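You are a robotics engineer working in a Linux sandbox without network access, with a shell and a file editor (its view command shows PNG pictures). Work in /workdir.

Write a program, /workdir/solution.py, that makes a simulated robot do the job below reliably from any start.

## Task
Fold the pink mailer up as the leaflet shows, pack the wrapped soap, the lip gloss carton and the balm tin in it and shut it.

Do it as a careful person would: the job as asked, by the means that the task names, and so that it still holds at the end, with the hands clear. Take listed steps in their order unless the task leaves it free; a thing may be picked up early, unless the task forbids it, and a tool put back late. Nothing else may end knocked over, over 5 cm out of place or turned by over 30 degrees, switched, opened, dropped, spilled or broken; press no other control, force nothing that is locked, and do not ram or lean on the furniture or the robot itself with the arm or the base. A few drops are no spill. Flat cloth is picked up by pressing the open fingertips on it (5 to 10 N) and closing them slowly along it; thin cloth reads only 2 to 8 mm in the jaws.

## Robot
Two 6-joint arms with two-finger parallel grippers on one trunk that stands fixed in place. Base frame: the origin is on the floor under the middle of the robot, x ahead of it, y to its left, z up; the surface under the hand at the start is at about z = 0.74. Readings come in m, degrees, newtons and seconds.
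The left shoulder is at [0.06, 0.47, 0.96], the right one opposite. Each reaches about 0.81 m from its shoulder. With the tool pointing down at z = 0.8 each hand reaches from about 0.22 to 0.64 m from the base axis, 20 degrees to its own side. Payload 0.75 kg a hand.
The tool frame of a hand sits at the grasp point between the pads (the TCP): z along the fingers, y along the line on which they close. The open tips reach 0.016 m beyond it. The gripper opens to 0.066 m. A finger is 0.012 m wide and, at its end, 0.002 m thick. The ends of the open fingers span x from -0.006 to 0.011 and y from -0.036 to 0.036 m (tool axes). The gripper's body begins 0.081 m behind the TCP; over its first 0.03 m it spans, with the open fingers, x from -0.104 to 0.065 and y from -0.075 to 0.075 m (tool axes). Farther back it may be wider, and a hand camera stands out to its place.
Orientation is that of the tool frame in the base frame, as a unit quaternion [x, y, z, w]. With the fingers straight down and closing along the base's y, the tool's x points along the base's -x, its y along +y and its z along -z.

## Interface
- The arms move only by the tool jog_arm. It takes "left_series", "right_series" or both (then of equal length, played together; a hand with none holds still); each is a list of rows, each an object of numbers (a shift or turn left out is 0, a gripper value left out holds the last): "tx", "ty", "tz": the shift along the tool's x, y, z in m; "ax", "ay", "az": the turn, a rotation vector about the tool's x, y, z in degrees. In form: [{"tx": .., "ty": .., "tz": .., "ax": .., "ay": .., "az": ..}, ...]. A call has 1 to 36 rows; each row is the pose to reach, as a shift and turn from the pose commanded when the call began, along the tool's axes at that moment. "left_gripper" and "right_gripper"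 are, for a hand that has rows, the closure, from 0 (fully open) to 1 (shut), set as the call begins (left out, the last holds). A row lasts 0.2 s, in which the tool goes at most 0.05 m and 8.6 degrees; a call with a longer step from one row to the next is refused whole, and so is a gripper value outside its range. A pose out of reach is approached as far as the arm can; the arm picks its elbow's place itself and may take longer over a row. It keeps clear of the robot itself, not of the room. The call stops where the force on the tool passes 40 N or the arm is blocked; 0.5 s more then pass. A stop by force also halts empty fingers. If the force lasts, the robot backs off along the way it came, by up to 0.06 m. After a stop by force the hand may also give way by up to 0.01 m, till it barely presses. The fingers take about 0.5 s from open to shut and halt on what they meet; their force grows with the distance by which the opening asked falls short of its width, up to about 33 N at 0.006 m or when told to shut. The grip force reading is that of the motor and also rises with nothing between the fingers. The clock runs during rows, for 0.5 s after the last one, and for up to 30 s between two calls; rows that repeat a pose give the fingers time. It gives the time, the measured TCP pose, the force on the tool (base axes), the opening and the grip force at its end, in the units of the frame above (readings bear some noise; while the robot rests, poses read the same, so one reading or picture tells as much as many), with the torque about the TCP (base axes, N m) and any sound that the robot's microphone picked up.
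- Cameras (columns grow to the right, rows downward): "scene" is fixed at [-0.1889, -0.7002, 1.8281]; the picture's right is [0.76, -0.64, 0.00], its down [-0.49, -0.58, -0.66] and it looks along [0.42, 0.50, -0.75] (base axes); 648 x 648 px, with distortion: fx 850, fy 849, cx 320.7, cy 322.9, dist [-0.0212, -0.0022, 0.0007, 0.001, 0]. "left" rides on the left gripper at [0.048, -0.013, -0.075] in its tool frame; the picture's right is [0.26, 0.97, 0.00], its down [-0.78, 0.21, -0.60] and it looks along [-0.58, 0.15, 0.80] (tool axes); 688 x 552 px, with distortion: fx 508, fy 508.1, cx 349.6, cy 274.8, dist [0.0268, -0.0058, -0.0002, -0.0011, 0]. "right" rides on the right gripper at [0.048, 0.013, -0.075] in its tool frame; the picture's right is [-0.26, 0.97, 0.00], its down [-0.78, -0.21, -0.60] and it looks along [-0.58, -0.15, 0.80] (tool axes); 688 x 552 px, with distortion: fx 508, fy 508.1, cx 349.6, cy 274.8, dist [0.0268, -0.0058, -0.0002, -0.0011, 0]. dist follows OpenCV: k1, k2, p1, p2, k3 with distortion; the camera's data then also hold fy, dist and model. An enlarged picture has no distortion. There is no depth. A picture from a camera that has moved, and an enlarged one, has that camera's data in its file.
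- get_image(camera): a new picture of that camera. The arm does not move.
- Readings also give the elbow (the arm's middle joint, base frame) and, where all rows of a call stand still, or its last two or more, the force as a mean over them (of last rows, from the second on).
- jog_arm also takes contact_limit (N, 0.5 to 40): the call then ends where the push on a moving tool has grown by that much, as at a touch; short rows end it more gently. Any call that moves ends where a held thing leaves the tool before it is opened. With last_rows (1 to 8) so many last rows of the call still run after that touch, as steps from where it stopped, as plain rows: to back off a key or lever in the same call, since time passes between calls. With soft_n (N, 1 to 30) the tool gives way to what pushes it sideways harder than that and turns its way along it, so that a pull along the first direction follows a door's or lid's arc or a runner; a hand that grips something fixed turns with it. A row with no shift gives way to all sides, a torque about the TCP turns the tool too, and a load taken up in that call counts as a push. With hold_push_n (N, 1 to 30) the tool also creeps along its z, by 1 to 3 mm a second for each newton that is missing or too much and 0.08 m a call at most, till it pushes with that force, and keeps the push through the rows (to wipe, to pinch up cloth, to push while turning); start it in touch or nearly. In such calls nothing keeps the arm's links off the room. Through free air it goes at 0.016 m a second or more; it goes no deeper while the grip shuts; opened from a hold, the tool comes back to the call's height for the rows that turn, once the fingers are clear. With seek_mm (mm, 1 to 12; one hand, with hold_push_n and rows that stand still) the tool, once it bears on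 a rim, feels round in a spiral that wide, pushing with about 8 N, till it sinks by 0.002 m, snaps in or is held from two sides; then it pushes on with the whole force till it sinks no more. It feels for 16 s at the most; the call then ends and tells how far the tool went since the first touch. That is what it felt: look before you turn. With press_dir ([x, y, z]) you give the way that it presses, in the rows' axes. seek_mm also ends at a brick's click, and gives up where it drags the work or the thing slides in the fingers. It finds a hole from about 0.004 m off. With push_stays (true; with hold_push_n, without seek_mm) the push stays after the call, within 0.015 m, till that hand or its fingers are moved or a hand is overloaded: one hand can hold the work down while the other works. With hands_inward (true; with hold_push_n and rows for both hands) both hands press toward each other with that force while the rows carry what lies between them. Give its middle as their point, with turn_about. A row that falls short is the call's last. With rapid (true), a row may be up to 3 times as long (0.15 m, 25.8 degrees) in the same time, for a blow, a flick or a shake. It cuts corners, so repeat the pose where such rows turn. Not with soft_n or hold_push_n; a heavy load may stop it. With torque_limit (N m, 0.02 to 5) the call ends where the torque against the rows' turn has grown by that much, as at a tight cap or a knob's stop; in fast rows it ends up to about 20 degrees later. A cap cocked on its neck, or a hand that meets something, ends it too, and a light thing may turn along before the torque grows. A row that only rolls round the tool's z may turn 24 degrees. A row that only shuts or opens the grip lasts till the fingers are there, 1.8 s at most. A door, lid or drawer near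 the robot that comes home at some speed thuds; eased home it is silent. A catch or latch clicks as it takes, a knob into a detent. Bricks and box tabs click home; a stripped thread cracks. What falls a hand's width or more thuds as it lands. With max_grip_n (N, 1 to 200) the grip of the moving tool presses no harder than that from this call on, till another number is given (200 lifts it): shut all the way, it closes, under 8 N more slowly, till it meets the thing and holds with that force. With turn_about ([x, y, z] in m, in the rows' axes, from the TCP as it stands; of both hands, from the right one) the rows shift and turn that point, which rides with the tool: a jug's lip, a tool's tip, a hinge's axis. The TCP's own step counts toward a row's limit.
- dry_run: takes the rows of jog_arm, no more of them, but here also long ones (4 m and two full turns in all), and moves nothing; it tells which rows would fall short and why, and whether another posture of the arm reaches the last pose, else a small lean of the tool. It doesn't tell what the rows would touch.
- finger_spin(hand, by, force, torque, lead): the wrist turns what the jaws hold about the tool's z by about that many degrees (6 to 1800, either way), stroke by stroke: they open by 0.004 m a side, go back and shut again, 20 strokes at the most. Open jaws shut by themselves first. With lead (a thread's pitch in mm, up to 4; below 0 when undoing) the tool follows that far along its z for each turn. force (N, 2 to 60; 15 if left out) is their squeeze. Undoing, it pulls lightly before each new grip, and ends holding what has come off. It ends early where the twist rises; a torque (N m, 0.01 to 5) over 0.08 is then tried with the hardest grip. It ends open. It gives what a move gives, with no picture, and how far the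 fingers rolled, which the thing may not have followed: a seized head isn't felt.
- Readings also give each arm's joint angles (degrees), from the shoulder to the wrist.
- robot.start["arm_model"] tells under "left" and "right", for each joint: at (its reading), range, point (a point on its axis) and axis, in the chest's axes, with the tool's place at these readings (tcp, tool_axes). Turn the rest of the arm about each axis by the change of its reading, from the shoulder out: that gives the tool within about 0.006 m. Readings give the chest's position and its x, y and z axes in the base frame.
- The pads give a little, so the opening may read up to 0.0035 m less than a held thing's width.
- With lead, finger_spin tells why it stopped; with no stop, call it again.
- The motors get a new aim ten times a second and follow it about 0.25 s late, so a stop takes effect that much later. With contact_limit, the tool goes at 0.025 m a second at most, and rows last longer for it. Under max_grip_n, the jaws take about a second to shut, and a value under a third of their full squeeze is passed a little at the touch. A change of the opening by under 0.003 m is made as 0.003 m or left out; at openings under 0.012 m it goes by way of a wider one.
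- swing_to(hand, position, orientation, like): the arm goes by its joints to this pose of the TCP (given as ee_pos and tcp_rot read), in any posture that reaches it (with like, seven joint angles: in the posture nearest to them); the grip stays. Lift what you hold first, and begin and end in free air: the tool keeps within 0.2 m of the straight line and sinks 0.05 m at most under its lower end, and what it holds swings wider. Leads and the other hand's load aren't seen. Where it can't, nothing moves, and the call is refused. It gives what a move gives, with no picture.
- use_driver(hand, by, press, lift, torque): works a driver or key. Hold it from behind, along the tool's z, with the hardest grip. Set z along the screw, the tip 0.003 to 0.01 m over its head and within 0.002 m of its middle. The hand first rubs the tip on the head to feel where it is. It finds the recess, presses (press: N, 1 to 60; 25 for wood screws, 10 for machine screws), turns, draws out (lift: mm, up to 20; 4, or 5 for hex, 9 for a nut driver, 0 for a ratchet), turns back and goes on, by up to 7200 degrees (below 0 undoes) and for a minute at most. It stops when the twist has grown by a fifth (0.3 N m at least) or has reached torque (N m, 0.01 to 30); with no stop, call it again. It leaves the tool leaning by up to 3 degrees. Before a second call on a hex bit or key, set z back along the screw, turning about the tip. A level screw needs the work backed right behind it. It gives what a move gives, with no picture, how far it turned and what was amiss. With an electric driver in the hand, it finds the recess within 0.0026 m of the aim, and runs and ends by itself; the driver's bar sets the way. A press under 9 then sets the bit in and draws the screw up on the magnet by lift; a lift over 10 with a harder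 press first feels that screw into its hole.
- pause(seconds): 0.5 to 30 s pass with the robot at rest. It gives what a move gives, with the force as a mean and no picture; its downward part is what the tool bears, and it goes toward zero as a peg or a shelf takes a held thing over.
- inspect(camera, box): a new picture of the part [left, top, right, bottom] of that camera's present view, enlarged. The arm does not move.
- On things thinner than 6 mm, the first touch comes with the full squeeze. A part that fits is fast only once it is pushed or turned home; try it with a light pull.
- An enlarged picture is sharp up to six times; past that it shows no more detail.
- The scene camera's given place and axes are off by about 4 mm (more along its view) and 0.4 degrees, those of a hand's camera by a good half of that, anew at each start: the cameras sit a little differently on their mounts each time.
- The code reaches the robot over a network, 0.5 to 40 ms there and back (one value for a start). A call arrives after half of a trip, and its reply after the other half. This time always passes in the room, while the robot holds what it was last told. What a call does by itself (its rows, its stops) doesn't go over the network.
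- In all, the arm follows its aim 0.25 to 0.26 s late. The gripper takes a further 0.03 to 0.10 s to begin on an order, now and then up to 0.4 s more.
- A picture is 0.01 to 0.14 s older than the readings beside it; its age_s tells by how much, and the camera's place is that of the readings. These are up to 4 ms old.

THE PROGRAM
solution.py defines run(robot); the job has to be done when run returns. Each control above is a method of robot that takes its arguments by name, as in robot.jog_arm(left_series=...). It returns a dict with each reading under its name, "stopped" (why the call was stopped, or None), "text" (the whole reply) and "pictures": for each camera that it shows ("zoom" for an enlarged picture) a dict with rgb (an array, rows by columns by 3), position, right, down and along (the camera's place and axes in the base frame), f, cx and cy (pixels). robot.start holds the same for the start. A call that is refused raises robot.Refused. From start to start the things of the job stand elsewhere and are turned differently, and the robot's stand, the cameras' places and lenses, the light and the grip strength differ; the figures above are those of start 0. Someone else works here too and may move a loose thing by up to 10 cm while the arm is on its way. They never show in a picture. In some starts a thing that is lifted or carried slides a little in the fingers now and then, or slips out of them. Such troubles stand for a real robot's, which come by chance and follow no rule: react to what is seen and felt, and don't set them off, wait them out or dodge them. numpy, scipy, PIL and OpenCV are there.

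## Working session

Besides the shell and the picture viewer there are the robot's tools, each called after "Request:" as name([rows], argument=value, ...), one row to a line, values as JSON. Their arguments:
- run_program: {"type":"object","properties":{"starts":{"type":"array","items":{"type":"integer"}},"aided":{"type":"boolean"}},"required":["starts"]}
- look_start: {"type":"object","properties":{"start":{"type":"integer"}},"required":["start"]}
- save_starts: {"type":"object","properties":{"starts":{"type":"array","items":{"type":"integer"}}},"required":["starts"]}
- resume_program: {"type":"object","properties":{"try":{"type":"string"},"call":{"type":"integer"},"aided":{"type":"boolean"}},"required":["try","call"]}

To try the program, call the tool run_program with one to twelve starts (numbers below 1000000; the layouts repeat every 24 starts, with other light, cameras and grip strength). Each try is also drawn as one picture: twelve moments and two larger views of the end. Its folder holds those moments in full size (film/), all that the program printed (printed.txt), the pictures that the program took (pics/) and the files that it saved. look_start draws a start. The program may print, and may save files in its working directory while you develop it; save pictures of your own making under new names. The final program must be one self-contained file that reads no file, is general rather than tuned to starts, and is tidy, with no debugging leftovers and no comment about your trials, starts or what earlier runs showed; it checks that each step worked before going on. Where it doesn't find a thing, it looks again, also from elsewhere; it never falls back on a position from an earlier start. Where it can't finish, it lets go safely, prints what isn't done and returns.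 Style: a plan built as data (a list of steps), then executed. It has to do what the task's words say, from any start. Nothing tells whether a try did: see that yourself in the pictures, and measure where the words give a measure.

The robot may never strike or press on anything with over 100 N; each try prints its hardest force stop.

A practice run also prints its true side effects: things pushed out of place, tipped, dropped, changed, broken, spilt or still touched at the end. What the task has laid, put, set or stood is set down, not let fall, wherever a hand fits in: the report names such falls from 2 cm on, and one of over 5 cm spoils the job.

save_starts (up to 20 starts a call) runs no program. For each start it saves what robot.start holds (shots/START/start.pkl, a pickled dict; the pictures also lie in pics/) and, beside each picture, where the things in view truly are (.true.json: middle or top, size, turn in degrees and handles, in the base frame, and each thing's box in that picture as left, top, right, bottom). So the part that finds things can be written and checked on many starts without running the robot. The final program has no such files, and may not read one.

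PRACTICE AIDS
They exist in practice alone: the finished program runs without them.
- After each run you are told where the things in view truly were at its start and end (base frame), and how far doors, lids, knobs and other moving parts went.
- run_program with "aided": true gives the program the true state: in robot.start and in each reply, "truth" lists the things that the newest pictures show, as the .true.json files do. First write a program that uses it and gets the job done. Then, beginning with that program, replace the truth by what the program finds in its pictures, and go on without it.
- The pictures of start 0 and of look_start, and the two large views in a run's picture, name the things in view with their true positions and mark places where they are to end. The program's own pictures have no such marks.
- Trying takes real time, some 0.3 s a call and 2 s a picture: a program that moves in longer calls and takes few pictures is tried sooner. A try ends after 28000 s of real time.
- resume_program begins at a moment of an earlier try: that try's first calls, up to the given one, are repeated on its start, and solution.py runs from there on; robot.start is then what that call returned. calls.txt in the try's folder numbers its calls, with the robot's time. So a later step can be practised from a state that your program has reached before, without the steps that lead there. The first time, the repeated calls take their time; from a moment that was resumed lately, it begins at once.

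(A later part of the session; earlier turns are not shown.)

```bash
cd /workdir; cat src/10_geometry.py src/20_arm.py
```

```text
import re
from collections import namedtuple

import cv2
import numpy as np
from scipy import ndimage
from scipy.optimize import least_squares
from scipy.sparse.csgraph import dijkstra
from scipy.spatial import ConvexHull
from scipy.spatial.transform import Rotation

# Lengths are in metres and angles in degrees unless a name says otherwise.
MM = 0.001
TABLE = 0.74
STAND_X, STAND_Z = 0.18, 0.83              # the front edge of the slab that the arms stand on
HANDS = ("left", "right")
SENSE = {"left": -1, "right": 1}
OTHER = {"left": "right", "right": "left"}
EX, EY, EZ = np.eye(3)


class Trouble(Exception):
    """A step that could not be done."""


# ---------------------------------------------------------------- geometry

def unit(v):
    v = np.asarray(v, float)
    return v / np.linalg.norm(v)


def turn(axis, degrees):
    return cv2.Rodrigues(np.asarray(axis, float) * np.radians(degrees))[0]


def pose(R, p=(0, 0, 0)):
    T = np.eye(4)
    T[:3, :3], T[:3, 3] = R, p
    return T


def shift(x=0.0, y=0.0, z=0.0):
    return pose(np.eye(3), (x, y, z))


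def flat(x, y, yaw, z=0.0):
    return pose(turn(EZ, yaw), (x, y, z))


def yaw_of(T):
    return np.degrees(np.arctan2(T[1, 0], T[0, 0]))


def inv(T):
    return pose(T[:3, :3].T, -T[:3, :3].T @ T[:3, 3])


def apply(T, points):
    return np.asarray(points, float) @ T[:3, :3].T + T[:3, 3]


def twist(x):
    """The pose of a shift (m) and a rotation vector (radians)."""
    return pose(cv2.Rodrigues(np.array(x[3:6], float))[0], x[:3])


def rotvec(R):
    return Rotation.from_matrix(R[:3, :3]).as_rotvec()


def apart(A, B):
    """Distance and angle between two poses."""
    cosine = (np.trace(A[:3, :3].T @ B[:3, :3]) - 1) / 2
    return np.linalg.norm(A[:3, 3] - B[:3, 3]), np.degrees(np.arccos(np.clip(cosine, -1, 1)))


def blend(A, B, s):
    R = A[:3, :3] @ cv2.Rodrigues(rotvec(A[:3, :3].T @ B[:3, :3]) * s)[0]
    return pose(R, A[:3, 3] * (1 - s) + B[:3, 3] * s)


def wrap(degrees, period=360):
    return (degrees + period / 2) % period - period / 2


def soften(r):
    """Residuals under a Cauchy loss."""
    return np.sign(r) * np.sqrt(np.log1p(r * r))


def facing(heading, tilt, roll=0.0):
    """Tool axes: fingers tilted from straight down toward a heading, then rolled.

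    With no roll the jaws close along a level line and the camera is underneath."""
    return turn(EZ, heading) @ turn(EY, 180 - tilt) @ turn(EZ, roll)


# ---------------------------------------------------------------- one arm

UPPER_ARM, FOREARM, WRIST_TO_TCP, ELBOW_BEND = 0.3059, 0.3, 0.1997, 11.23
JOINT_LOW = np.array([-172, -100, 16, -165, -100, -162.0])
JOINT_HIGH = np.array([172, 67.5, 172, 165, 122, 162.0])
JOINT_FRICTION = np.array([0.15, 0.57, 0.4, 0.13, 0.25, 0.1])    # degrees of lag
JOINT_DRAG = np.array([0.0, 0.09, 0.0, 0.0, 0.0, 0.0])           # more lag, per N m of weight
JOINT_SAG = np.array([0.0, 0.215, 0.12, 0.4, 0.4, 0.0])          # degrees per N m of weight
JOINT_GIVE = np.array([0.4, 0.19, 0.15, 0.6, 0.6, 2.0])          # degrees per N m of push
FULL_OPENING = 0.066
TIP_X, TIP_Z = 0.0032, 0.0159
FINGER_BALLS = np.array([(3, 1.5, 11, 5), (2, 5, -2, 9), (1, 9, -18, 14), (0, 15, -38, 21), (0, 15, -60, 25)]) * MM
HAND_BALLS = np.array([*[(0, y, -81, 23) for y in (-58, -29, 0, 29, 58)], (43, 10, -86, 29), (43, -10, -86, 29),
                       (0, 0, -120, 41), (0, 0, -160, 41), (-48, 0, -122, 24), (-84, 0, -108, 30)]) * MM
FOREARM_BALLS = 7


def tip(finger=0, opening=FULL_OPENING):
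    """The end of a finger (-1 or 1 along the tool's y; 0 is between them), in tool axes."""
    return np.array([TIP_X, finger * opening / 2, TIP_Z])


def parked(name):
    return pose(facing(0, 0), (0.32, 0.47 if name == "left" else -0.42, 1.0))


class Arm:
    """Kinematics of an arm, with what has been learnt of its offsets and friction."""

    push = np.zeros(3)                     # the force that the fingertips are to press with

    def __init__(self, name):
        self.name = name
        self.sense = -1 if name == "left" else 1
        self.shoulder = np.array([0.06, -0.47 * self.sense, 0.96])
        self.offset = np.zeros(6)          # true joint angles less their readings
        self.camera = np.eye(4)            # the camera's true pose in the tool frame
        self.bias = np.zeros((2, 6))       # lag that the model misses, going down and up
        self.lead = np.zeros(6)            # the way that each joint was last driven
        self.joints = self.aim = self.command = None
        self.home = parked(name)           # where the hand waits
        self.opening, self.shut = FULL_OPENING, False

    def chain(self, q):
        """The joints' axes, points on them and the tool's pose."""
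        R1 = turn(EZ, self.sense * q[0])
        elbow = self.shoulder + R1 @ turn(EY, q[1] + ELBOW_BEND)[:, 2] * UPPER_ARM
        R2 = R1 @ turn(EY, q[1] + q[2])
        wrist = elbow + R2[:, 2] * FOREARM
        R3 = R2 @ turn(EZ, self.sense * q[3])
        R = R3 @ turn(EY, q[4]) @ turn(EZ, self.sense * q[5])
        axes = np.array([self.sense * EZ, R1[:, 1], R1[:, 1],
                         self.sense * R2[:, 2], R3[:, 1], self.sense * R[:, 2]])
        points = np.array([self.shoulder, self.shoulder, elbow, wrist, wrist, wrist])
        return axes, points, pose(R, wrist + R[:, 2] * WRIST_TO_TCP)

    def tool(self, q=None):
        return self.chain(self.joints if q is None else q)[2]

    def jacobian(self, q):
        """Shift of the TCP for a degree of each joint."""
        axes, points, T = self.chain(q)
        return np.cross(axes, T[:3, 3] - points).T * np.radians(1)

    def solve(self, T):
        """Joint angles for a tool pose, or None where it is out of reach."""
        w = T[:3, 3] - WRIST_TO_TCP * T[:3, 2] - self.shoulder
        d = np.linalg.norm(w)
        if not 0.05 < d < UPPER_ARM + FOREARM:
            return None
        heading = np.degrees(np.arctan2(w[1], w[0]))
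        bend = np.degrees(np.arccos((d * d - UPPER_ARM ** 2 - FOREARM ** 2) / (2 * UPPER_ARM * FOREARM)))
        lean = np.degrees(np.arctan2(np.hypot(w[0], w[1]), w[2])
                          - np.arccos((d * d + UPPER_ARM ** 2 - FOREARM ** 2) / (2 * UPPER_ARM * d)))
        R = (turn(EZ, heading) @ turn(EY, lean + bend)).T @ T[:3, :3]
        roll, pitch, spin = np.degrees([np.arctan2(R[1, 2], R[0, 2]), np.arccos(np.clip(R[2, 2], -1, 1)),
                                        np.arctan2(R[2, 1], -R[2, 0])])
        return np.array([self.sense * heading, lean - ELBOW_BEND, bend + ELBOW_BEND,
                         self.sense * roll, pitch, self.sense * spin])

    def margin(self, T):
        """Degrees that a pose leaves to the joints' limits and to a straight wrist."""
        q = self.solve(T)
        if q is None:
            return -90.0
        q = q - self.offset
        return min((q - JOINT_LOW).min(), (JOINT_HIGH - q).min(), q[4] - 8)

    def body(self, q, opening=FULL_OPENING):
        """Balls that stand for the hand and the forearm: rows of a centre and a radius."""
        _, points, T = self.chain(q)
        balls = np.vstack([FINGER_BALLS + (0, opening / 2, 0, 0), FINGER_BALLS * (1, -1, 1, 1) - (0, opening / 2, 0, 0), HAND_BALLS])
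        balls[:, :3] = apply(T, balls[:, :3])
        return np.vstack([balls, np.linspace([*points[3], 0.036], [*points[2], 0.05], FOREARM_BALLS)])

    def whole_body(self, q, opening=FULL_OPENING):
        return np.vstack([self.body(q, opening), np.linspace([*self.chain(q)[1][2], 0.05], [*self.shoulder, 0.07], 6)])

    def weight_torque(self, q):
        axes, points, T = self.chain(q)
        masses = ((0.79, 0.3 * points[1] + 0.7 * points[2], 1), (0.73, (points[2] + points[3]) / 2, 2),
                  (0.115, points[3] + 0.04 * T[:3, 2], 4), (0.6, apply(T, (-0.015, 0, -0.1)), 5))
        torque = np.zeros(6)
        for mass, centre, last in masses:
            lever = centre - points[:last + 1]
            torque[:last + 1] += 9.81 * mass * (lever[:, 0] * axes[:last + 1, 1] - lever[:, 1] * axes[:last + 1, 0])
        return torque

    def order(self, q, lead):
        """The pose to command for the joints to come to rest at q when driven the ways of lead."""
        up = (lead + 1) / 2
        weight = self.weight_torque(q)
        lag = JOINT_SAG * weight - (JOINT_FRICTION + JOINT_DRAG * abs(weight)) * lead
        lag += self.bias[0] * (1 - up) + self.bias[1] * up - JOINT_GIVE * np.degrees(self.jacobian(q).T @ self.push)
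        return self.tool(q - self.offset - lag)

    def read(self, reply):
        """Take the joints from a reply, refined by the finer reading of the TCP."""
        q = np.array(reply[self.name + "_joint angles"], float)[[0, 1, 3, 4, 5, 6]]
        J = self.jacobian(q)
        miss = np.array(reply[self.name + "_ee_pos"]) - self.tool(q)[:3, 3]
        q += J.T @ np.linalg.solve(J @ J.T + np.eye(3) * (0.12 * MM / 0.05) ** 2, miss)
        self.joints = q + self.offset
        self.opening = reply[self.name + "_opening"]

    def rest(self):
        """The robot holds the arm where it is read."""
        self.command = self.tool(self.joints - self.offset)
        self.aim, self.lead, self.push = self.joints.copy(), np.zeros(6), np.zeros(3)

    def learn(self, moved):
        """Take up the lag seen after a move through free air."""
        for j in np.flatnonzero((abs(self.lead) > 0.99) & moved):
            self.bias[int(self.lead[j] > 0), j] += np.clip(0.85 * (self.joints[j] - self.aim[j]), -0.5, 0.5)
        self.bias = np.clip(self.bias, -0.8, 0.8)


def out_of_sight(arm, eye):
    """A pose beside the work in which an arm hides as little of it as it can from a camera."""
    spaces = (((0.27, 0, TABLE), (0.47, 0.32, 0.95), 300), ((0.22, -0.05, TABLE), (0.62, 0.48, TABLE), 150),
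              ((0.25, -0.4, TABLE), (0.6, -0.1, TABLE), 60))
    rays = np.vstack([np.random.default_rng(0).uniform(low, high, (count, 3)) for low, high, count in spaces]) - eye
    rays /= np.linalg.norm(rays, axis=1, keepdims=True)

    def cost(T):
        balls = arm.whole_body(arm.solve(T))
        hidden = np.linalg.norm(np.cross(balls[:, :3] - eye, rays[:, None]), axis=2) < balls[:, 3] + 0.012
        return hidden.any(1).mean() + 0.1 * apart(T, parked(arm.name))[0]
    poses = [pose(facing(heading, 0), arm.shoulder + turn(EZ, heading) @ (radius, 0, rise))
             for heading in arm.sense * np.arange(-30, 76, 15) for radius, rise in ((0.2, 0), (0.2, 0.07), (0.26, 0.04))]
    return min([parked(arm.name), *[T for T in poses if abs(T[1, 3]) > max(0.22, 1.3 * T[0, 3] - 0.015)]], key=cost)


# ---------------------------------------------------------------- both arms

class Rig:
    """Moves both arms along paths of true tool poses."""

    def __init__(self, robot):
        self.robot, self.clicks = robot, 0
        self.adrift = set(HANDS)           # hands whose commanded pose is not known exactly
        self.arms = {name: Arm(name) for name in HANDS}
        self.note(robot.start)
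        for arm in self.arms.values():
            arm.rest()
            arm.camera = inv(arm.command) @ camera_pose(robot.start["pictures"][arm.name])
            arm.home = out_of_sight(arm, np.array(robot.start["pictures"]["scene"]["position"]))

    def note(self, reply):
        self.reply = reply
        self.clicks += sum(line.count("click") for line in reply.get("text", "").splitlines() if line.startswith("heard"))
        for arm in self.arms.values():
            arm.read(reply)

    def anchor(self, name, command=None):
        """Make a hand's commanded pose known; where that is refused, it is left for later."""
        command = self.arms[name].command if command is None else command
        try:
            self.note(self.robot.swing_to(hand=name, position=command[:3, 3].tolist(),
                                          orientation=Rotation.from_matrix(command[:3, :3]).as_quat().tolist()))
        except self.robot.Refused:
            self.adrift.add(name)
        else:
            self.arms[name].command = command
            self.adrift.discard(name)

    def picture(self, camera):
        return self.robot.get_image(camera=camera)["pictures"][camera]

    def send(self, orders, jaws, **options):
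        """Play commanded poses; tell whether they ran to their end."""
        while any(orders.values()):
            call, played = dict(options), 36
            for name, poses in orders.items():
                steps = [inv(self.arms[name].command) @ T for T in poses[:played]]
                call[name + "_series"] = [
                    dict(zip(("tx", "ty", "tz", "ax", "ay", "az"), [*S[:3, 3].tolist(), *np.degrees(rotvec(S)).tolist()]))
                    for S in steps]
                if name in jaws:
                    self.arms[name].shut = jaws[name] < MM
                    call[name + "_gripper"] = float(np.clip(1 - jaws[name] / FULL_OPENING, 0, 1))
            self.note(self.robot.jog_arm(**call))
            stop = self.reply["stopped"] or ""
            if "held thing left" in stop:
                row = re.search(r"row (\d+)", stop)
                played = min(int(row.group(1)) if row else 1, len(steps))
                orders = self.rejoin({name: poses[played - 1:] for name, poses in orders.items()})
            elif "commanded pose is now the measured" in stop:
                idle = {name: [arm.command] for name, arm in self.arms.items() if name not in orders and arm.push.any()}
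                rows = self.rejoin(idle, moved=[name for name in HANDS if name not in idle])
                if idle:
                    self.send({name: rows[name] for name in idle}, {})
                return False
            elif "out of reach" in self.reply["text"]:
                self.recover(orders)
                return max(map(float, re.findall(r"short by ([\d.]+) m", self.reply["text"])), default=1) < 0.007
            else:
                for name, poses in orders.items():
                    self.arms[name].command = poses[:played][-1]
                orders = {name: poses[played:] for name, poses in orders.items()}
        return True

    def rejoin(self, rest, moved=()):
        """After a stop, the orders that lead both hands back to the rest of their way."""
        kept = {arm: (arm.aim, arm.lead, arm.push) for name, arm in self.arms.items() if name not in moved}
        count = max([1, *map(len, rest.values())])
        rest = {name: rest.get(name, [arm.command] * count) for name, arm in self.arms.items()}
        self.recover(HANDS)
        for arm, state in kept.items():
            arm.aim, arm.lead, arm.push = state
        orders = {name: [arm.command] for name, arm in self.arms.items()}
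        self.extend(orders, {name: poses[0] for name, poses in rest.items()})
        return {name: orders[name][1:] + rest[name][1:] for name in HANDS}

    def recover(self, names):
        """After a stop, take up from where the hands are."""
        for arm in (self.arms[name] for name in names):
            arm.rest()
        for arm in (self.arms[name] for name in names):
            self.anchor(arm.name, arm.order(arm.aim, arm.lead))

    def play(self, tracks, jaws=None, pushes=None, wait=0, free=False, **options):
        """Follow rows of true joint angles, leading each joint by its friction."""
        jaws, pushes = jaws or {}, pushes or {}
        arms = [self.arms[name] for name in set(tracks) | set(jaws)]
        count = max([len(rows) for rows in tracks.values()] + [1])
        before = {arm.name: arm.joints.copy() for arm in arms}
        orders = {arm.name: [arm.command] for arm in arms}
        for k in range(count):
            goals, leads = {}, {}
            for arm in arms:
                rows = tracks.get(arm.name, [arm.aim])
                goals[arm] = rows[min(k, len(rows) - 1)]
                leads[arm] = np.clip(arm.lead + (goals[arm] - arm.aim) / 0.04, -1, 1)
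            if any(abs(leads[arm] - arm.lead)[1:3].max() > 1 for arm in arms):
                self.extend(orders, {arm.name: arm.order(arm.aim, leads[arm]) for arm in arms})
            for arm in arms:
                arm.bias *= np.exp(-abs(goals[arm] - arm.aim) / 25)
                arm.aim, arm.lead = goals[arm], leads[arm]
                arm.push = pushes[arm.name][k] if arm.name in pushes else arm.push
            self.extend(orders, {arm.name: arm.order(arm.aim, arm.lead) for arm in arms})
        done = self.send({name: poses[1:] + poses[-1:] * wait for name, poses in orders.items()}, jaws, **options)
        if done and free:
            for arm in arms:
                arm.learn(abs(arm.joints - before[arm.name]) > 0.15)
        return done

    @staticmethod
    def extend(orders, poses):
        """Add one pose for each hand, in as many rows as the longest step needs."""
        gaps = [apart(orders[name][-1], T) for name, T in poses.items()]
        count = int(max(max(d / 0.047, a / 8.0) for d, a in gaps)) + 1
        for name, T in poses.items():
            last = orders[name][-1]
            orders[name] += [blend(last, T, (k + 1) / count) for k in range(count)]

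    def reach(self, name, T):
        q = self.arms[name].solve(T)
        if q is None:
            raise Trouble(f"a pose is out of the {name} hand's reach")
        return q

    def line(self, ways, speed=0.05, forces=None, **options):
        """Go straight through the poses given for each hand, pushing with the forces given for them."""
        ways = {name: [way] if isinstance(way, np.ndarray) else list(way) for name, way in ways.items()}
        at = {name: self.arms[name].tool(self.arms[name].aim) for name in ways}
        tracks, pushes = {name: [] for name in ways}, {name: [self.arms[name].push] for name in forces or {}}
        for k in range(max(map(len, ways.values()))):
            to = {name: way[min(k, len(way) - 1)] for name, way in ways.items()}
            longest = max(max(d, a * 0.0015) for d, a in (apart(at[name], to[name]) for name in ways))
            count = int(longest / (0.2 * speed) + 0.8) or 1
            for name in ways:
                tracks[name] += [self.reach(name, blend(at[name], to[name], (i + 1) / count)) for i in range(count)]
            for name, rows in pushes.items():
                rows += list(np.linspace(rows[-1], forces[name][k], count + 1)[1:])
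            at = to
        return self.play(tracks, pushes={name: rows[1:] for name, rows in pushes.items()}, **options)

    def glide(self, ways, **options):
        """Go through the poses given for each hand by turning the joints evenly."""
        ways = {name: [way] if isinstance(way, np.ndarray) else list(way) for name, way in ways.items()}
        for name in sorted(self.adrift & set(ways)):
            self.anchor(name)
        at = {name: self.arms[name].aim for name in ways}
        tracks = {name: [] for name in ways}
        legs = max(map(len, ways.values()))
        for k in range(legs):
            to = {name: self.reach(name, way[min(k, len(way) - 1)]) for name, way in ways.items()}
            count = int(max((abs(to[name] - at[name]) / (3.5, 3.5, 4.5, 6, 6, 7)).max() for name in ways)) + 1
            shares = list((np.arange(count) + 1) / count)
            if k == legs - 1:
                shares[-1:] = [1 - 0.4 / count, 1 - 0.1 / count, 1]
            for name in ways:
                tracks[name] += [at[name] + (to[name] - at[name]) * s for s in shares]
            at = to
        return self.play(tracks, **{"free": True, **options})

    def settle(self, *names, within=0.6 * MM):
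        """Correct hands that stand in free air until they are where they were sent."""
        for _ in range(4):
            orders = {}
            for arm in (self.arms[name] for name in names):
                miss, J = arm.aim - arm.joints, arm.jacobian(arm.aim)
                if np.linalg.norm(J @ miss) > within:
                    wrong = np.linalg.norm(J, axis=0) * abs(miss) > within / 3
                    arm.lead[wrong] = np.sign(miss[wrong])
                    orders[arm.name] = wrong
            if not orders:
                return
            self.play({name: [self.arms[name].aim] for name in orders})
            for name, wrong in orders.items():
                self.arms[name].learn(wrong)

    def press(self, forces):
        """Have hands that touch something press down on it from where they are."""
        orders = {}
        for name, force in forces.items():
            arm = self.arms[name]
            first, start = arm.push, arm.tool(arm.aim)
            start[2, 3] = arm.tool()[2, 3]
            arm.aim, orders[name] = self.reach(name, start), []
            for share in (0.25, 0.5, 0.75, 1, 1):
                arm.push = first * (1 - share) - EZ * force * share
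                orders[name].append(arm.order(arm.aim, arm.lead))
        return self.send(orders, {})

    def jaws(self, openings, wait=3, **options):
        return self.play({}, jaws=openings, wait=wait, **options)
```

```bash
cd /workdir; cat src/30_camera.py src/40_blank.py src/45_mailer.py src/46_sight.py
```

```text
# ---------------------------------------------------------------- cameras

def camera_pose(picture):
    R = np.column_stack([picture["right"], picture["down"], picture["along"]])
    return pose(Rotation.from_matrix(R).as_matrix(), picture["position"])


def pixels(picture, points):
    """Where points, given in the camera's axes, lie in the picture."""
    depth = np.maximum(points[..., 2], 1e-3)
    x, y = points[..., 0] / depth, points[..., 1] / depth
    if picture.get("dist") is not None:
        k1, k2, p1, p2, _ = picture["dist"]
        r2 = np.minimum(x * x + y * y, 2)
        gain = 1 + k1 * r2 + k2 * r2 * r2
        x, y = (x * gain + 2 * p1 * x * y + p2 * (r2 + 2 * x * x),
                y * gain + p1 * (r2 + 2 * y * y) + 2 * p2 * x * y)
    return np.stack([picture["cx"] + picture["f"] * x, picture["cy"] + picture.get("fy", picture["f"]) * y], -1)


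def sample(image, at):
    at = np.clip(at, -1e4, 1e4).astype(np.float32)
    return cv2.remap(image, at[..., 0], at[..., 1], cv2.INTER_LINEAR, borderMode=cv2.BORDER_REPLICATE)


def in_view(picture, at, border=3):
    height, width = picture["rgb"].shape[:2]
    return (at[..., 0] > border) & (at[..., 0] < width - 1 - border) & \
        (at[..., 1] > border) & (at[..., 1] < height - 1 - border)


def edge_normals(picture, T, points, along, inside):
    """Picture places of edge points and the normals there that lead away from the inside points."""
    at = pixels(picture, apply(T, points))
    tangent = pixels(picture, apply(T, points + 1e-4 * along)) - at
    normal = tangent[:, ::-1] * (1, -1) / (np.linalg.norm(tangent, axis=1, keepdims=True) + 1e-12)
    return at, normal * np.sign(((at - pixels(picture, apply(T, inside))) * normal).sum(1, keepdims=True))


def finger_outline():
    """Points, directions and inner points of the open fingers' ends as the hand's camera sees them."""
    points, along = [], []
    for side in (-1, 1):
        for share, back in zip(np.linspace(0.15, 0.85, 8), np.linspace(2, 16, 8)):
            points += [(8.05 - 9.67 * share, side * 33, 15.9),
                       (-1.62 - 0.352 * back, side * (33 + 0.095 * back), 15.9 - back),
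                       (8.05 + 0.209 * back, side * (35.9 + 0.408 * back), 15.9 - back)]
            along += [(1, 0, 0), (-0.352, side * 0.095, -1), (0.209, side * 0.408, -1)]
    points = np.array(points) * MM
    return points, np.array(along, float), np.sign(points) * (0, 0.034, 0) + (0.002, 0, 0.006)


def fit_mount(pictures, camera):
    """The camera's pose in the tool frame, from where the open fingers show in its pictures."""
    points, along, inside = finger_outline()
    greys = [cv2.GaussianBlur(p["rgb"].astype(np.float32).mean(2), (0, 0), 0.8) for p in pictures]
    x = np.zeros(6)
    for span in (40, 25, 12, 6, 3):
        at, normal = edge_normals(pictures[0], inv(camera @ twist(x)), points, along, inside)
        steps = np.arange(-span, span + 0.01, 0.25)
        rise = 0
        for grey in greys:
            profile = sample(grey, at[:, None] + steps[:, None] * normal[:, None])
            rise += ndimage.gaussian_filter1d(profile, 3, order=1) / (ndimage.minimum_filter1d(profile, 25) + 40)
        seen = at + steps[rise.argmax(1), None] * normal

        def misses(x):
            across = ((pixels(pictures[0], apply(inv(camera @ twist(x)), points)) - seen) * normal).sum(1)
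            return np.r_[soften(across / max(span / 6, 0.5)), x[:3] / 0.0025, x[3:] / 0.004]
        x = least_squares(misses, x, x_scale=0.003).x
    return camera @ twist(x)


def pink_map(picture):
    """A picture that is positive on the pink card, and the brightness as a share of the card's."""
    if "pink" not in picture:
        smooth = cv2.GaussianBlur(picture["rgb"].astype(np.float32), (0, 0), 0.8) + 8
        red, green, blue = np.moveaxis(smooth, 2, 0)
        hue, light = np.log(blue / green) + 0.9 * np.log(red / green), smooth.max(2)
        lit = light > 0.35 * np.percentile(light, 80)
        wood = min(np.percentile(hue[lit], 15), -0.12)
        rosy = lit & (hue > max(wood + 0.3, 0.05))
        card = np.median(hue[rosy]) if rosy.sum() > 500 else 0.27
        light /= np.median(light[rosy]) if rosy.sum() > 500 else 200
        picture["hue"] = ((hue - wood) / (card - wood)).astype(np.float32)
        picture["light"] = light
        picture["pink"] = np.minimum(picture["hue"] - 0.6, light - 0.55).astype(np.float32)
    return picture["pink"], picture["light"]


# ---------------------------------------------------------------- the flat blank
# The mailer's frame lies on the table under the middle of its floor: x (u) runs to the
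# right along the front wall, y (v) toward the lid.

CARD = 3 * MM
HALF_OUTLINE = np.array([
    (0, -111), (6, -113), (9.5, -117), (11, -122), (90.6, -122), (90.6, -120.4), (120, -118.4), (145, -104.8),
    (145, -66.4), (141.4, -62.4), (141.4, -60.5), (156.4, -60.5), (156.4, -56.4), (224.4, -53.2), (224.4, -42),
    (227.5, -40), (227.5, -22), (224.4, -20), (224.4, 20), (227.5, 22), (227.5, 40), (224.4, 42), (224.4, 53.2),
    (156.4, 56.4), (156.4, 60.5), (141.4, 60.5), (141.4, 62.4), (145, 66.4), (145, 104.4), (120, 118.2),
    (90.6, 120.2), (90.6, 122.6), (82, 122.6), (82, 125), (91, 126.6), (100, 131), (108.4, 137), (116.4, 144.6),
    (124.4, 154.4), (130.4, 162.6), (136, 173), (136, 211.6), (82, 230), (82, 237.2), (77.4, 237.2), (77.4, 273),
    (75.4, 281.6), (70.4, 288.8), (63.6, 293), (57, 294), (0, 294)]) * MM
OUTLINE = np.vstack([HALF_OUTLINE[:-1], (HALF_OUTLINE * (-1, 1))[:0:-1]])
SLOTS = [(np.array([(-2.3, -12.3), (-2.3, 12.3), (2.3, 12.3), (2.3, -12.3)]) + (u, v)) * MM
         for u in (-86.9, 86.9) for v in (-31, 31)]


def along_polygon(polygon, step, shortest=4 * MM):
    """Points spread over a polygon's sides, and the sides' directions."""
    points, along = [], []
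    for a, b in zip(polygon, np.roll(polygon, -1, 0)):
        length = np.linalg.norm(b - a)
        if length >= shortest:
            count = max(1, int(length / step))
            points += [a + (b - a) * (k + 0.5) / count for k in range(count)]
            along += [(b - a) / length] * count
    return np.array(points), np.array(along)


def blank_edges():
    parts = [along_polygon(OUTLINE, 4 * MM)] + [along_polygon(slot, 8 * MM) for slot in SLOTS]
    points, along = (np.vstack(rows) for rows in zip(*parts))
    points, along = np.insert(points, 2, CARD, 1), np.insert(along, 2, 0, 1)
    return points, along, points + np.cross(EZ, along) * MM


def match_blank(picture, T, span):
    """Find the blank's edges near where they would be with the blank at T in the camera's axes."""
    pink, light = pink_map(picture)
    points, along, inside = blank_edges()
    at, normal = edge_normals(picture, T, points, along, inside)
    steps = np.arange(-span, span + 0.01, 0.5 if span < 12 else 1)
    profile = sample(pink, at[:, None] + steps[:, None] * normal[:, None])
    leaves = (profile[:, :-1] > 0) & (profile[:, 1:] <= 0)
    where = steps[:-1] + (steps[1] - steps[0]) * profile[:, :-1] / np.where(leaves, -np.diff(profile), 1)
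    if span > 8:
        leaves &= sample(light, at[:, None] + (where + 14)[..., None] * normal[:, None]) > 0.3
    nearest = np.arange(len(at)), np.where(leaves, abs(where), 1e9).argmin(1)
    found = leaves[nearest] & in_view(picture, at) & (apply(T, points)[:, 2] > 0.03)
    return points[found], (at + where[nearest][:, None] * normal)[found], normal[found]


def blank_misses(picture, T, match):
    points, seen, normal = match
    return ((pixels(picture, apply(T, points)) - seen) * normal).sum(1)


def fit_blank(picture, guess, slack=(0.02, 0.1), spans=(70, 50, 35, 20, 10, 5, 3)):
    """The blank's pose in the camera's axes, and the edges that agree with it."""
    x = np.zeros(6)
    for span in spans:
        match = match_blank(picture, twist(x) @ guess, span)
        x = least_squares(lambda x: np.r_[soften(blank_misses(picture, twist(x) @ guess, match) / max(span / 6, 0.6)),
                                          x[:3] / slack[0], x[3:] / slack[1]],
                          x, max_nfev=15, x_scale=[0.01] * 3 + [0.05] * 3).x
    T = twist(x) @ guess
    good = abs(blank_misses(picture, T, match)) < 1.2
    return T, tuple(part[good] for part in match)


def table_view(picture, image, step=0.004, z=TABLE):
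    """An image of a fixed camera, seen from straight above: rows along x, columns along y."""
    x, y = np.meshgrid(np.arange(0, 0.9, step), np.arange(-0.65, 0.7, step), indexing="ij")
    at = pixels(picture, apply(inv(camera_pose(picture)), np.stack([x, y, np.full_like(x, z)], -1)))
    return sample(image, at), in_view(picture, at, 0), (0, -0.65)


def find_blank(picture):
    """The flat blank's pose on the table in the scene picture, and the share of it that shows."""
    step = 0.004
    pink, light = pink_map(picture)
    score = np.where(pink > 0, 1.0, np.where((picture["hue"] < 0.35) & (light > 0.4), -1.0, 0)).astype(np.float32)
    view, shown, corner = table_view(picture, score, step)
    view = cv2.copyMakeBorder(view * shown, 85, 85, 85, 85, cv2.BORDER_CONSTANT)
    best = (-1e9,)
    for yaw in range(-180, 180, 3):
        shape = np.zeros((171, 171), np.float32)
        corners = (OUTLINE @ turn(EZ, yaw)[:2, :2].T / step + 85)[:, ::-1]
        cv2.fillPoly(shape, [np.round(corners * 16).astype(np.int32)], 1, shift=4)
        fit = cv2.matchTemplate(view, 2 * shape - cv2.dilate(shape, np.ones((9, 9))), cv2.TM_CCORR) / shape.sum()
        row, column = np.unravel_index(fit.argmax(), fit.shape)
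        best = max(best, (fit.max(), corner[0] + row * step, corner[1] + column * step, yaw))
    x, seeing = np.array(best[1:]), inv(camera_pose(picture))
    for span in (10, 6, 4, 3):
        match = match_blank(picture, seeing @ flat(*x, TABLE), span)
        if len(match[0]) < 30:
            return flat(*x, TABLE), 0.0
        x = least_squares(lambda x: soften(blank_misses(picture, seeing @ flat(*x, TABLE), match)),
                          x, x_scale=(0.01, 0.01, 3)).x
    return flat(*x, TABLE), (abs(blank_misses(picture, seeing @ flat(*x, TABLE), match)) < 1.5).sum() / len(blank_edges()[0])


def calibrate(arms, views, guess):
    """Joint offsets of both arms and the blank's pose, from hand pictures of the flat blank.

    A view is an arm, its joint readings, and the blank's pose in that camera with its edges."""
    start = np.r_[guess[:2, 3], yaw_of(guess), TABLE]

    def misses(x, floor):
        out = [(x[:4] - start) / (0.012, 0.012, 1.5, 0.002), (x[4:].reshape(2, 6) / (2, 1.5, 1.5, 4, 4, 4)).ravel()]
        for arm, readings, seen, match in views:
            offset = x[4:10] if arm.name == "left" else x[10:]
            error = inv(seen) @ inv(arm.tool(readings + offset) @ arm.camera) @ flat(*x[:4])
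            points = match[0]
            middle = points.mean(0)
            out.append(soften(np.r_[(apply(error, middle) - middle) / 0.0012, rotvec(error) / 0.004] / floor) * floor)
        return np.concatenate(out)
    x = np.r_[start, arms["left"].offset, arms["right"].offset]
    for floor in (20, 4, 2):
        x = least_squares(misses, x, args=(floor,), x_scale=np.r_[0.01, 0.01, 1, 0.01, np.ones(12)]).x
    spread = np.sqrt(np.mean(misses(x, 2)[16:] ** 2))
    return flat(*x[:4]), {"left": x[4:10], "right": x[10:]}, spread


# ---------------------------------------------------------------- the mailer's panels

def both_halves(half):
    return half + [(-u, v) for u, v in half[::-1] if u]


def panel_table():
    """For each panel: its parent, a point of its crease, the way out from it, and its outline (mm, laid flat)."""
    table = {
        "floor": (None, (0, 0), (0, 0), both_halves([(94, -59.5), (94, 59.5)])),
        "front wall": ("floor", (0, -59.5), (0, -1),
                       both_halves([(0, -111), (6, -113), (9.5, -117), (11, -122), (90.6, -122), (90.6, -59.5)])),
        "back wall": ("floor", (0, 59.5), (0, 1), both_halves([(90.6, 59.5), (90.6, 122.5), (82, 122.5)])),
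        "lid": ("back wall", (0, 122.5), (0, 1), both_halves([(82, 122.5), (82, 230), (82, 237), (77.4, 237)])),
        "tuck flap": ("lid", (0, 237), (0, 1), both_halves(
            [(77.4, 237), (77.4, 273), (75.4, 281.6), (70.4, 288.8), (63.6, 293), (57, 294)]))}
    ear = [(90.6, 62.4), (141.4, 62.4), (145, 66.4), (145, 104.6), (120, 118.3), (90.6, 120.3)]
    for side, sense in (("left", -1), ("right", 1)):
        for name, parent, crease, outline in (
                ("front ear", "front wall", 90.6, [(u, -v) for u, v in ear[::-1]]),
                ("back ear", "back wall", 90.6, ear),
                ("outer wall", "floor", 94, [(94, -60.5), (157, -60.5), (157, -56.4), (157, 56.4), (157, 60.5), (94, 60.5)]),
                ("wall top", side + " outer wall", 157, [(157, -56.4), (164, -56.1), (164, 56.1), (157, 56.4)]),
                ("inner wall", side + " wall top", 164, [
                    (164, -56.1), (224.4, -53.2), (224.4, -42), (227.5, -40), (227.5, -22), (224.4, -20), (224.4, 20),
                    (227.5, 22), (227.5, 40), (224.4, 42), (224.4, 53.2), (164, 56.1)]),
                ("lid wing", "lid", 82, [(82, 125), (91, 126.6), (100, 131), (108.4, 137), (116.4, 144.6), (124.4, 154.4),
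                                         (130.4, 162.6), (136, 173), (136, 211.6), (82, 230)])):
            table[f"{side} {name}"] = (parent, (sense * crease, 0), (sense, 0), [(sense * u, v) for u, v in outline[::sense]])
    return {name: (parent, np.array([*point, 1.5]) * MM, np.array([*out, 0.0]), np.array(outline) * MM)
            for name, (parent, point, out, outline) in table.items()}


PANELS = panel_table()


def panel_poses(angles):
    """For each panel, the pose that takes it from the flat blank to its folded place."""
    poses = {}
    for name, (parent, point, out, _) in PANELS.items():
        if parent is None:
            poses[name] = np.eye(4)
        else:
            R = turn(np.cross(out, EZ), angles.get(name, 0.0))
            poses[name] = poses[parent] @ pose(R, point - R @ point)
    return poses
# ---------------------------------------------------------------- seeing the folded mailer

POSE_SLACK = {"x": 0.03, "y": 0.03, "yaw": 10}
PANEL_SIDES = {name: ConvexHull(panel[3]).equations for name, panel in PANELS.items()}


def rocked(degrees):
    """The mailer's pose when it is tipped back about the crease of its back wall."""
    R, point = turn(EX, -degrees), np.array([0, 0.0595, 0])
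    return pose(R, point - R @ point)


def placed_panels(state):
    """The panels' poses in the base frame. A state holds x, y, yaw, rock and each crease's angle."""
    floor = flat(state["x"], state["y"], state["yaw"], TABLE) @ rocked(state["rock"])
    return np.array([floor @ T for T in panel_poses(state).values()])


def panel_edges():
    """Points on the panels' outlines: their panels, places and directions."""
    parts = [along_polygon(panel[3], 5 * MM, 3 * MM) for panel in PANELS.values()]
    owner = np.concatenate([np.full(len(points), k) for k, (points, _) in enumerate(parts)])
    return owner, *(np.insert(np.vstack(rows), 2, 0, 1) for rows in zip(*parts))


EDGE_OWNER, EDGE_POINTS, EDGE_ALONG = panel_edges()


def carry(poses, points):
    """Points, each taken along by its own pose."""
    return np.einsum("nij,nj->ni", poses[:, :3, :3], points) + poses[:, :3, 3]


def first_hit(poses, rays):
    """For rays from the origin: the first panel that they meet (-1 if none), and at what multiple of their length."""
    nearest, which = np.full(len(rays), np.inf), np.full(len(rays), -1)
    for k, (T, sides) in enumerate(zip(poses, PANEL_SIDES.values())):
        eye, ways = inv(T)[:3, 3], rays @ T[:3, :3]
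        far = (CARD * (eye[2] > 0) - eye[2]) / (ways[:, 2] + 1e-12)
        hit = (((eye + far[:, None] * ways)[:, :2] @ sides[:, :2].T + sides[:, 2]).max(1) < 0) & (far < nearest) & (far > 0)
        nearest[hit], which[hit] = far[hit], k
    return which, nearest


class Sight:
    """A picture, with its camera's true pose, to which the mailer's model is fitted."""

    def __init__(self, picture, camera, balls=()):
        self.picture, self.seeing = picture, inv(camera)
        pink_map(picture)
        self.logs = np.log(cv2.GaussianBlur(picture["rgb"].astype(np.float32), (0, 0), 1.1) + 20)
        rows, columns = np.indices(picture["light"].shape)
        rays = np.dstack([columns - picture["cx"], rows - picture["cy"], np.full(rows.shape, picture["f"])]) @ camera[:3, :3].T
        over_stand = camera[0, 3] + rays[..., 0] * (STAND_Z - camera[2, 3]) / np.minimum(rays[..., 2], -1)
        self.free = (over_stand > STAND_X + 0.008).astype(np.float32)
        for *centre, radius in balls:
            point = apply(self.seeing, centre)
            size = int((radius + 0.012) * picture["f"] / point[2])
            cv2.circle(self.free, np.clip(pixels(picture, point), -5000, 5000).astype(int).tolist(), size, 0, -1)
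        self.trust = self.free * np.clip((picture["light"] - 0.13) / 0.12, 0, 1)
        self.card = (np.clip((picture["hue"] - 0.6) / 0.25, -1, 1) * self.trust).astype(np.float32)

    def ignore_fingers(self, mount):
        """Leave out the open fingers before a hand's camera."""
        for side in (-1, 1):
            corners = np.array([(x, side * y, z) for z, xs, ys in ((18, (-4, 10), (31, 38)), (-35, (-24, 22), (35, 60))) for x in xs for y in ys])
            outline = np.clip(pixels(self.picture, apply(inv(mount), corners * MM)), -3000, 3000).astype(np.int32)
            cv2.fillConvexPoly(self.free, cv2.convexHull(outline), 0)

    def shape(self, poses):
        """The part of the picture that the panels cover."""
        mask = np.zeros(self.card.shape, np.uint8)
        for T, (*_, outline) in zip(poses, PANELS.values()):
            corners = pixels(self.picture, apply(T, np.insert(outline, 2, CARD * (T[:3, 2] @ T[:3, 3] < 0), 1)))
            cv2.fillPoly(mask, [np.round(np.clip(corners, -3000, 3000) * 8).astype(np.int32)], 1, shift=3)
        return mask

    def edges(self, poses):
        """The edges that show: panels, points on them, picture places, outward normals, and which are the rim."""
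        toward = np.einsum("ki,ki->k", poses[:, :3, 2], poses[:, :3, 3]) / np.linalg.norm(poses[:, :3, 3], axis=1)
        own = poses[EDGE_OWNER]
        local = EDGE_POINTS + np.outer(toward[EDGE_OWNER] < 0, CARD * EZ)
        points = carry(own, local)
        at = pixels(self.picture, points)
        normal = (pixels(self.picture, carry(own, local + 1e-4 * EDGE_ALONG)) - at)[:, ::-1] * (1, -1)
        normal *= np.sign(toward[EDGE_OWNER, None]) / (np.linalg.norm(normal, axis=1, keepdims=True) + 1e-12)
        beside = points + np.insert(normal, 2, 0, 1) * 3 * MM
        which, far = first_hit(poses, np.vstack([points, beside]))
        behind, beyond = which[len(at):], far[len(at):]
        step = np.einsum("ni,ni->n", own[:, :3, 2], beside * np.minimum(beyond, 9)[:, None] - points)
        same = (abs(np.einsum("ni,ni->n", own[:, :3, 2], poses[behind, :3, 2])) > 0.93) & (abs(step) < 2.5 * MM)
        shown = (far[:len(at)] > 0.9975) & (beyond > 0.99) & ~same & (abs(toward[EDGE_OWNER]) > 0.06)
        shown &= in_view(self.picture, at, 8) & (sample(self.free, at[None])[0] > 0.9)
        return EDGE_OWNER[shown], local[shown], at[shown], normal[shown], behind[shown] < 0

    def contrast(self, at, normal, steps):
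        """How fast the colour changes across edges, at steps along their normals."""
        places, along = at[:, None] + steps[:, None] * normal[:, None], normal[:, None, ::-1] * (1, -1)
        change = sum(sample(self.logs, places + k * along + normal[:, None]) - sample(self.logs, places + k * along - normal[:, None])
                     for k in (-3, 0, 3))
        return np.linalg.norm(change, axis=2) / 3

    def merit(self, state):
        """How well a state explains the card's area and its inner edges, in square pixels."""
        poses = self.seeing @ placed_panels(state)
        _, _, at, normal, rim = self.edges(poses)
        merit = float((self.card * self.shape(poses)).sum())
        if (~rim).any():
            strength = self.contrast(at[~rim], normal[~rim], np.array([-2.0, 0, 2])).max(1)
            merit += 30 * (np.minimum(strength / 0.14, 1) - 0.45).sum()
        return merit

    def match(self, state, span):
        """Where the model's edges are seen, within a span of pixels."""
        owner, local, at, normal, rim = self.edges(self.seeing @ placed_panels(state))
        if not len(at):
            return owner, local, at, normal, rim
        steps = np.arange(-span, span + 0.01, 0.5)
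        places = at[:, None] + steps[:, None] * normal[:, None]
        pink = sample(self.picture["hue"], places) - 0.6
        leaves = (pink > 0) & (np.roll(pink, -1, 1) <= 0) & (steps < span) & (sample(self.trust, places) > 0.5)
        strength = self.contrast(at, normal, steps)
        peaks = (strength == ndimage.maximum_filter1d(strength, 5)) & (strength > 0.07) & (abs(steps) < span)
        worth = np.where(rim[:, None], leaves, peaks * np.minimum(strength, 0.3)) * np.exp(-(steps / span) ** 2)
        found = worth.max(1) > 0
        seen = at + (steps[worth.argmax(1)] + 0.25 * rim)[:, None] * normal
        return owner[found], local[found], seen[found], normal[found], rim[found]

    def refine(self, state, slack, spans):
        """Fit the quantities named in slack, each held to its present value as loosely as given."""
        names, scale = list(slack), np.array(list(slack.values()), float)
        start, x = np.array([state[name] for name in names]), np.zeros(len(slack))

        def moved(x):
            return {**state, **dict(zip(names, start + x * scale))}

        def misses(x):
            points = carry((self.seeing @ placed_panels(moved(x)))[owner], local)
            return ((pixels(self.picture, points) - seen) * normal).sum(1) / max(span / 4, 1)
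        for span in spans:
            owner, local, seen, normal, rim = self.match(moved(x), span)
            for _ in range(2):
                miss = misses(x)
                J = np.array([misses(x + 0.01 * step) - miss for step in np.eye(len(x))]) / 0.01
                weight = np.where(rim, 0.3, 0.12) / (1 + miss ** 2)
                x = x - np.linalg.solve(J * weight @ J.T + np.eye(len(x)), J * weight @ miss + x)
        return moved(x)

    def locate(self, state, reach, turns):
        """The place and yaw, near those of a state, at which the model covers the card best."""
        step, best = 4, (-np.inf, state)
        middle = np.array([state["x"], state["y"], TABLE + 0.03])
        J = (pixels(self.picture, apply(self.seeing, middle + np.eye(3)[:2] * MM)) - pixels(self.picture, apply(self.seeing, middle))) / MM
        pad = int(reach * abs(J).max() / step) + 1
        card = cv2.copyMakeBorder(cv2.resize(self.card, None, fx=1 / step, fy=1 / step, interpolation=cv2.INTER_AREA),
                                  pad, pad, pad, pad, cv2.BORDER_CONSTANT)
        for yaw in state["yaw"] + np.array(turns):
            mask = self.shape(self.seeing @ placed_panels({**state, "yaw": yaw})).astype(np.float32)
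            fit = cv2.matchTemplate(card, cv2.resize(mask, None, fx=1 / step, fy=1 / step, interpolation=cv2.INTER_AREA), cv2.TM_CCORR)
            x, y = middle[:2] + (np.array(cv2.minMaxLoc(fit)[3]) - pad) * step @ np.linalg.inv(J)
            best = max(best, (fit.max(), {**state, "x": x, "y": y, "yaw": yaw}), key=lambda option: option[0])
        return best[1]

    def fit(self, state, slack, doubtful=()):
        """The state that the picture shows. Doubtful angles are searched over their whole range."""
        def polished(state):
            for name in doubtful:
                other = max(({**state, name: angle} for angle in range(-20, 125, 5)), key=self.merit)
                state = other if self.merit(other) > self.merit(state) + 12 * abs(other[name] - state[name]) ** 0.8 else state
            return self.refine(state, slack, (12, 8, 5, 3, 3))
        options = [state, self.locate(state, 0.13, range(-32, 33, 4))]
        return polished(max((polished(self.refine(option, slack, (16, 10))) for option in options), key=self.merit))

    def agrees(self, state):
        """Whether enough of the model's rim is seen where the model has it."""
        count = self.edges(self.seeing @ placed_panels(state))[4].sum()
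        self.share = self.match(state, 3)[4].sum() / max(count, 1), count  # dev
        return count > 50 and self.match(state, 3)[4].sum() > 0.65 * count
```

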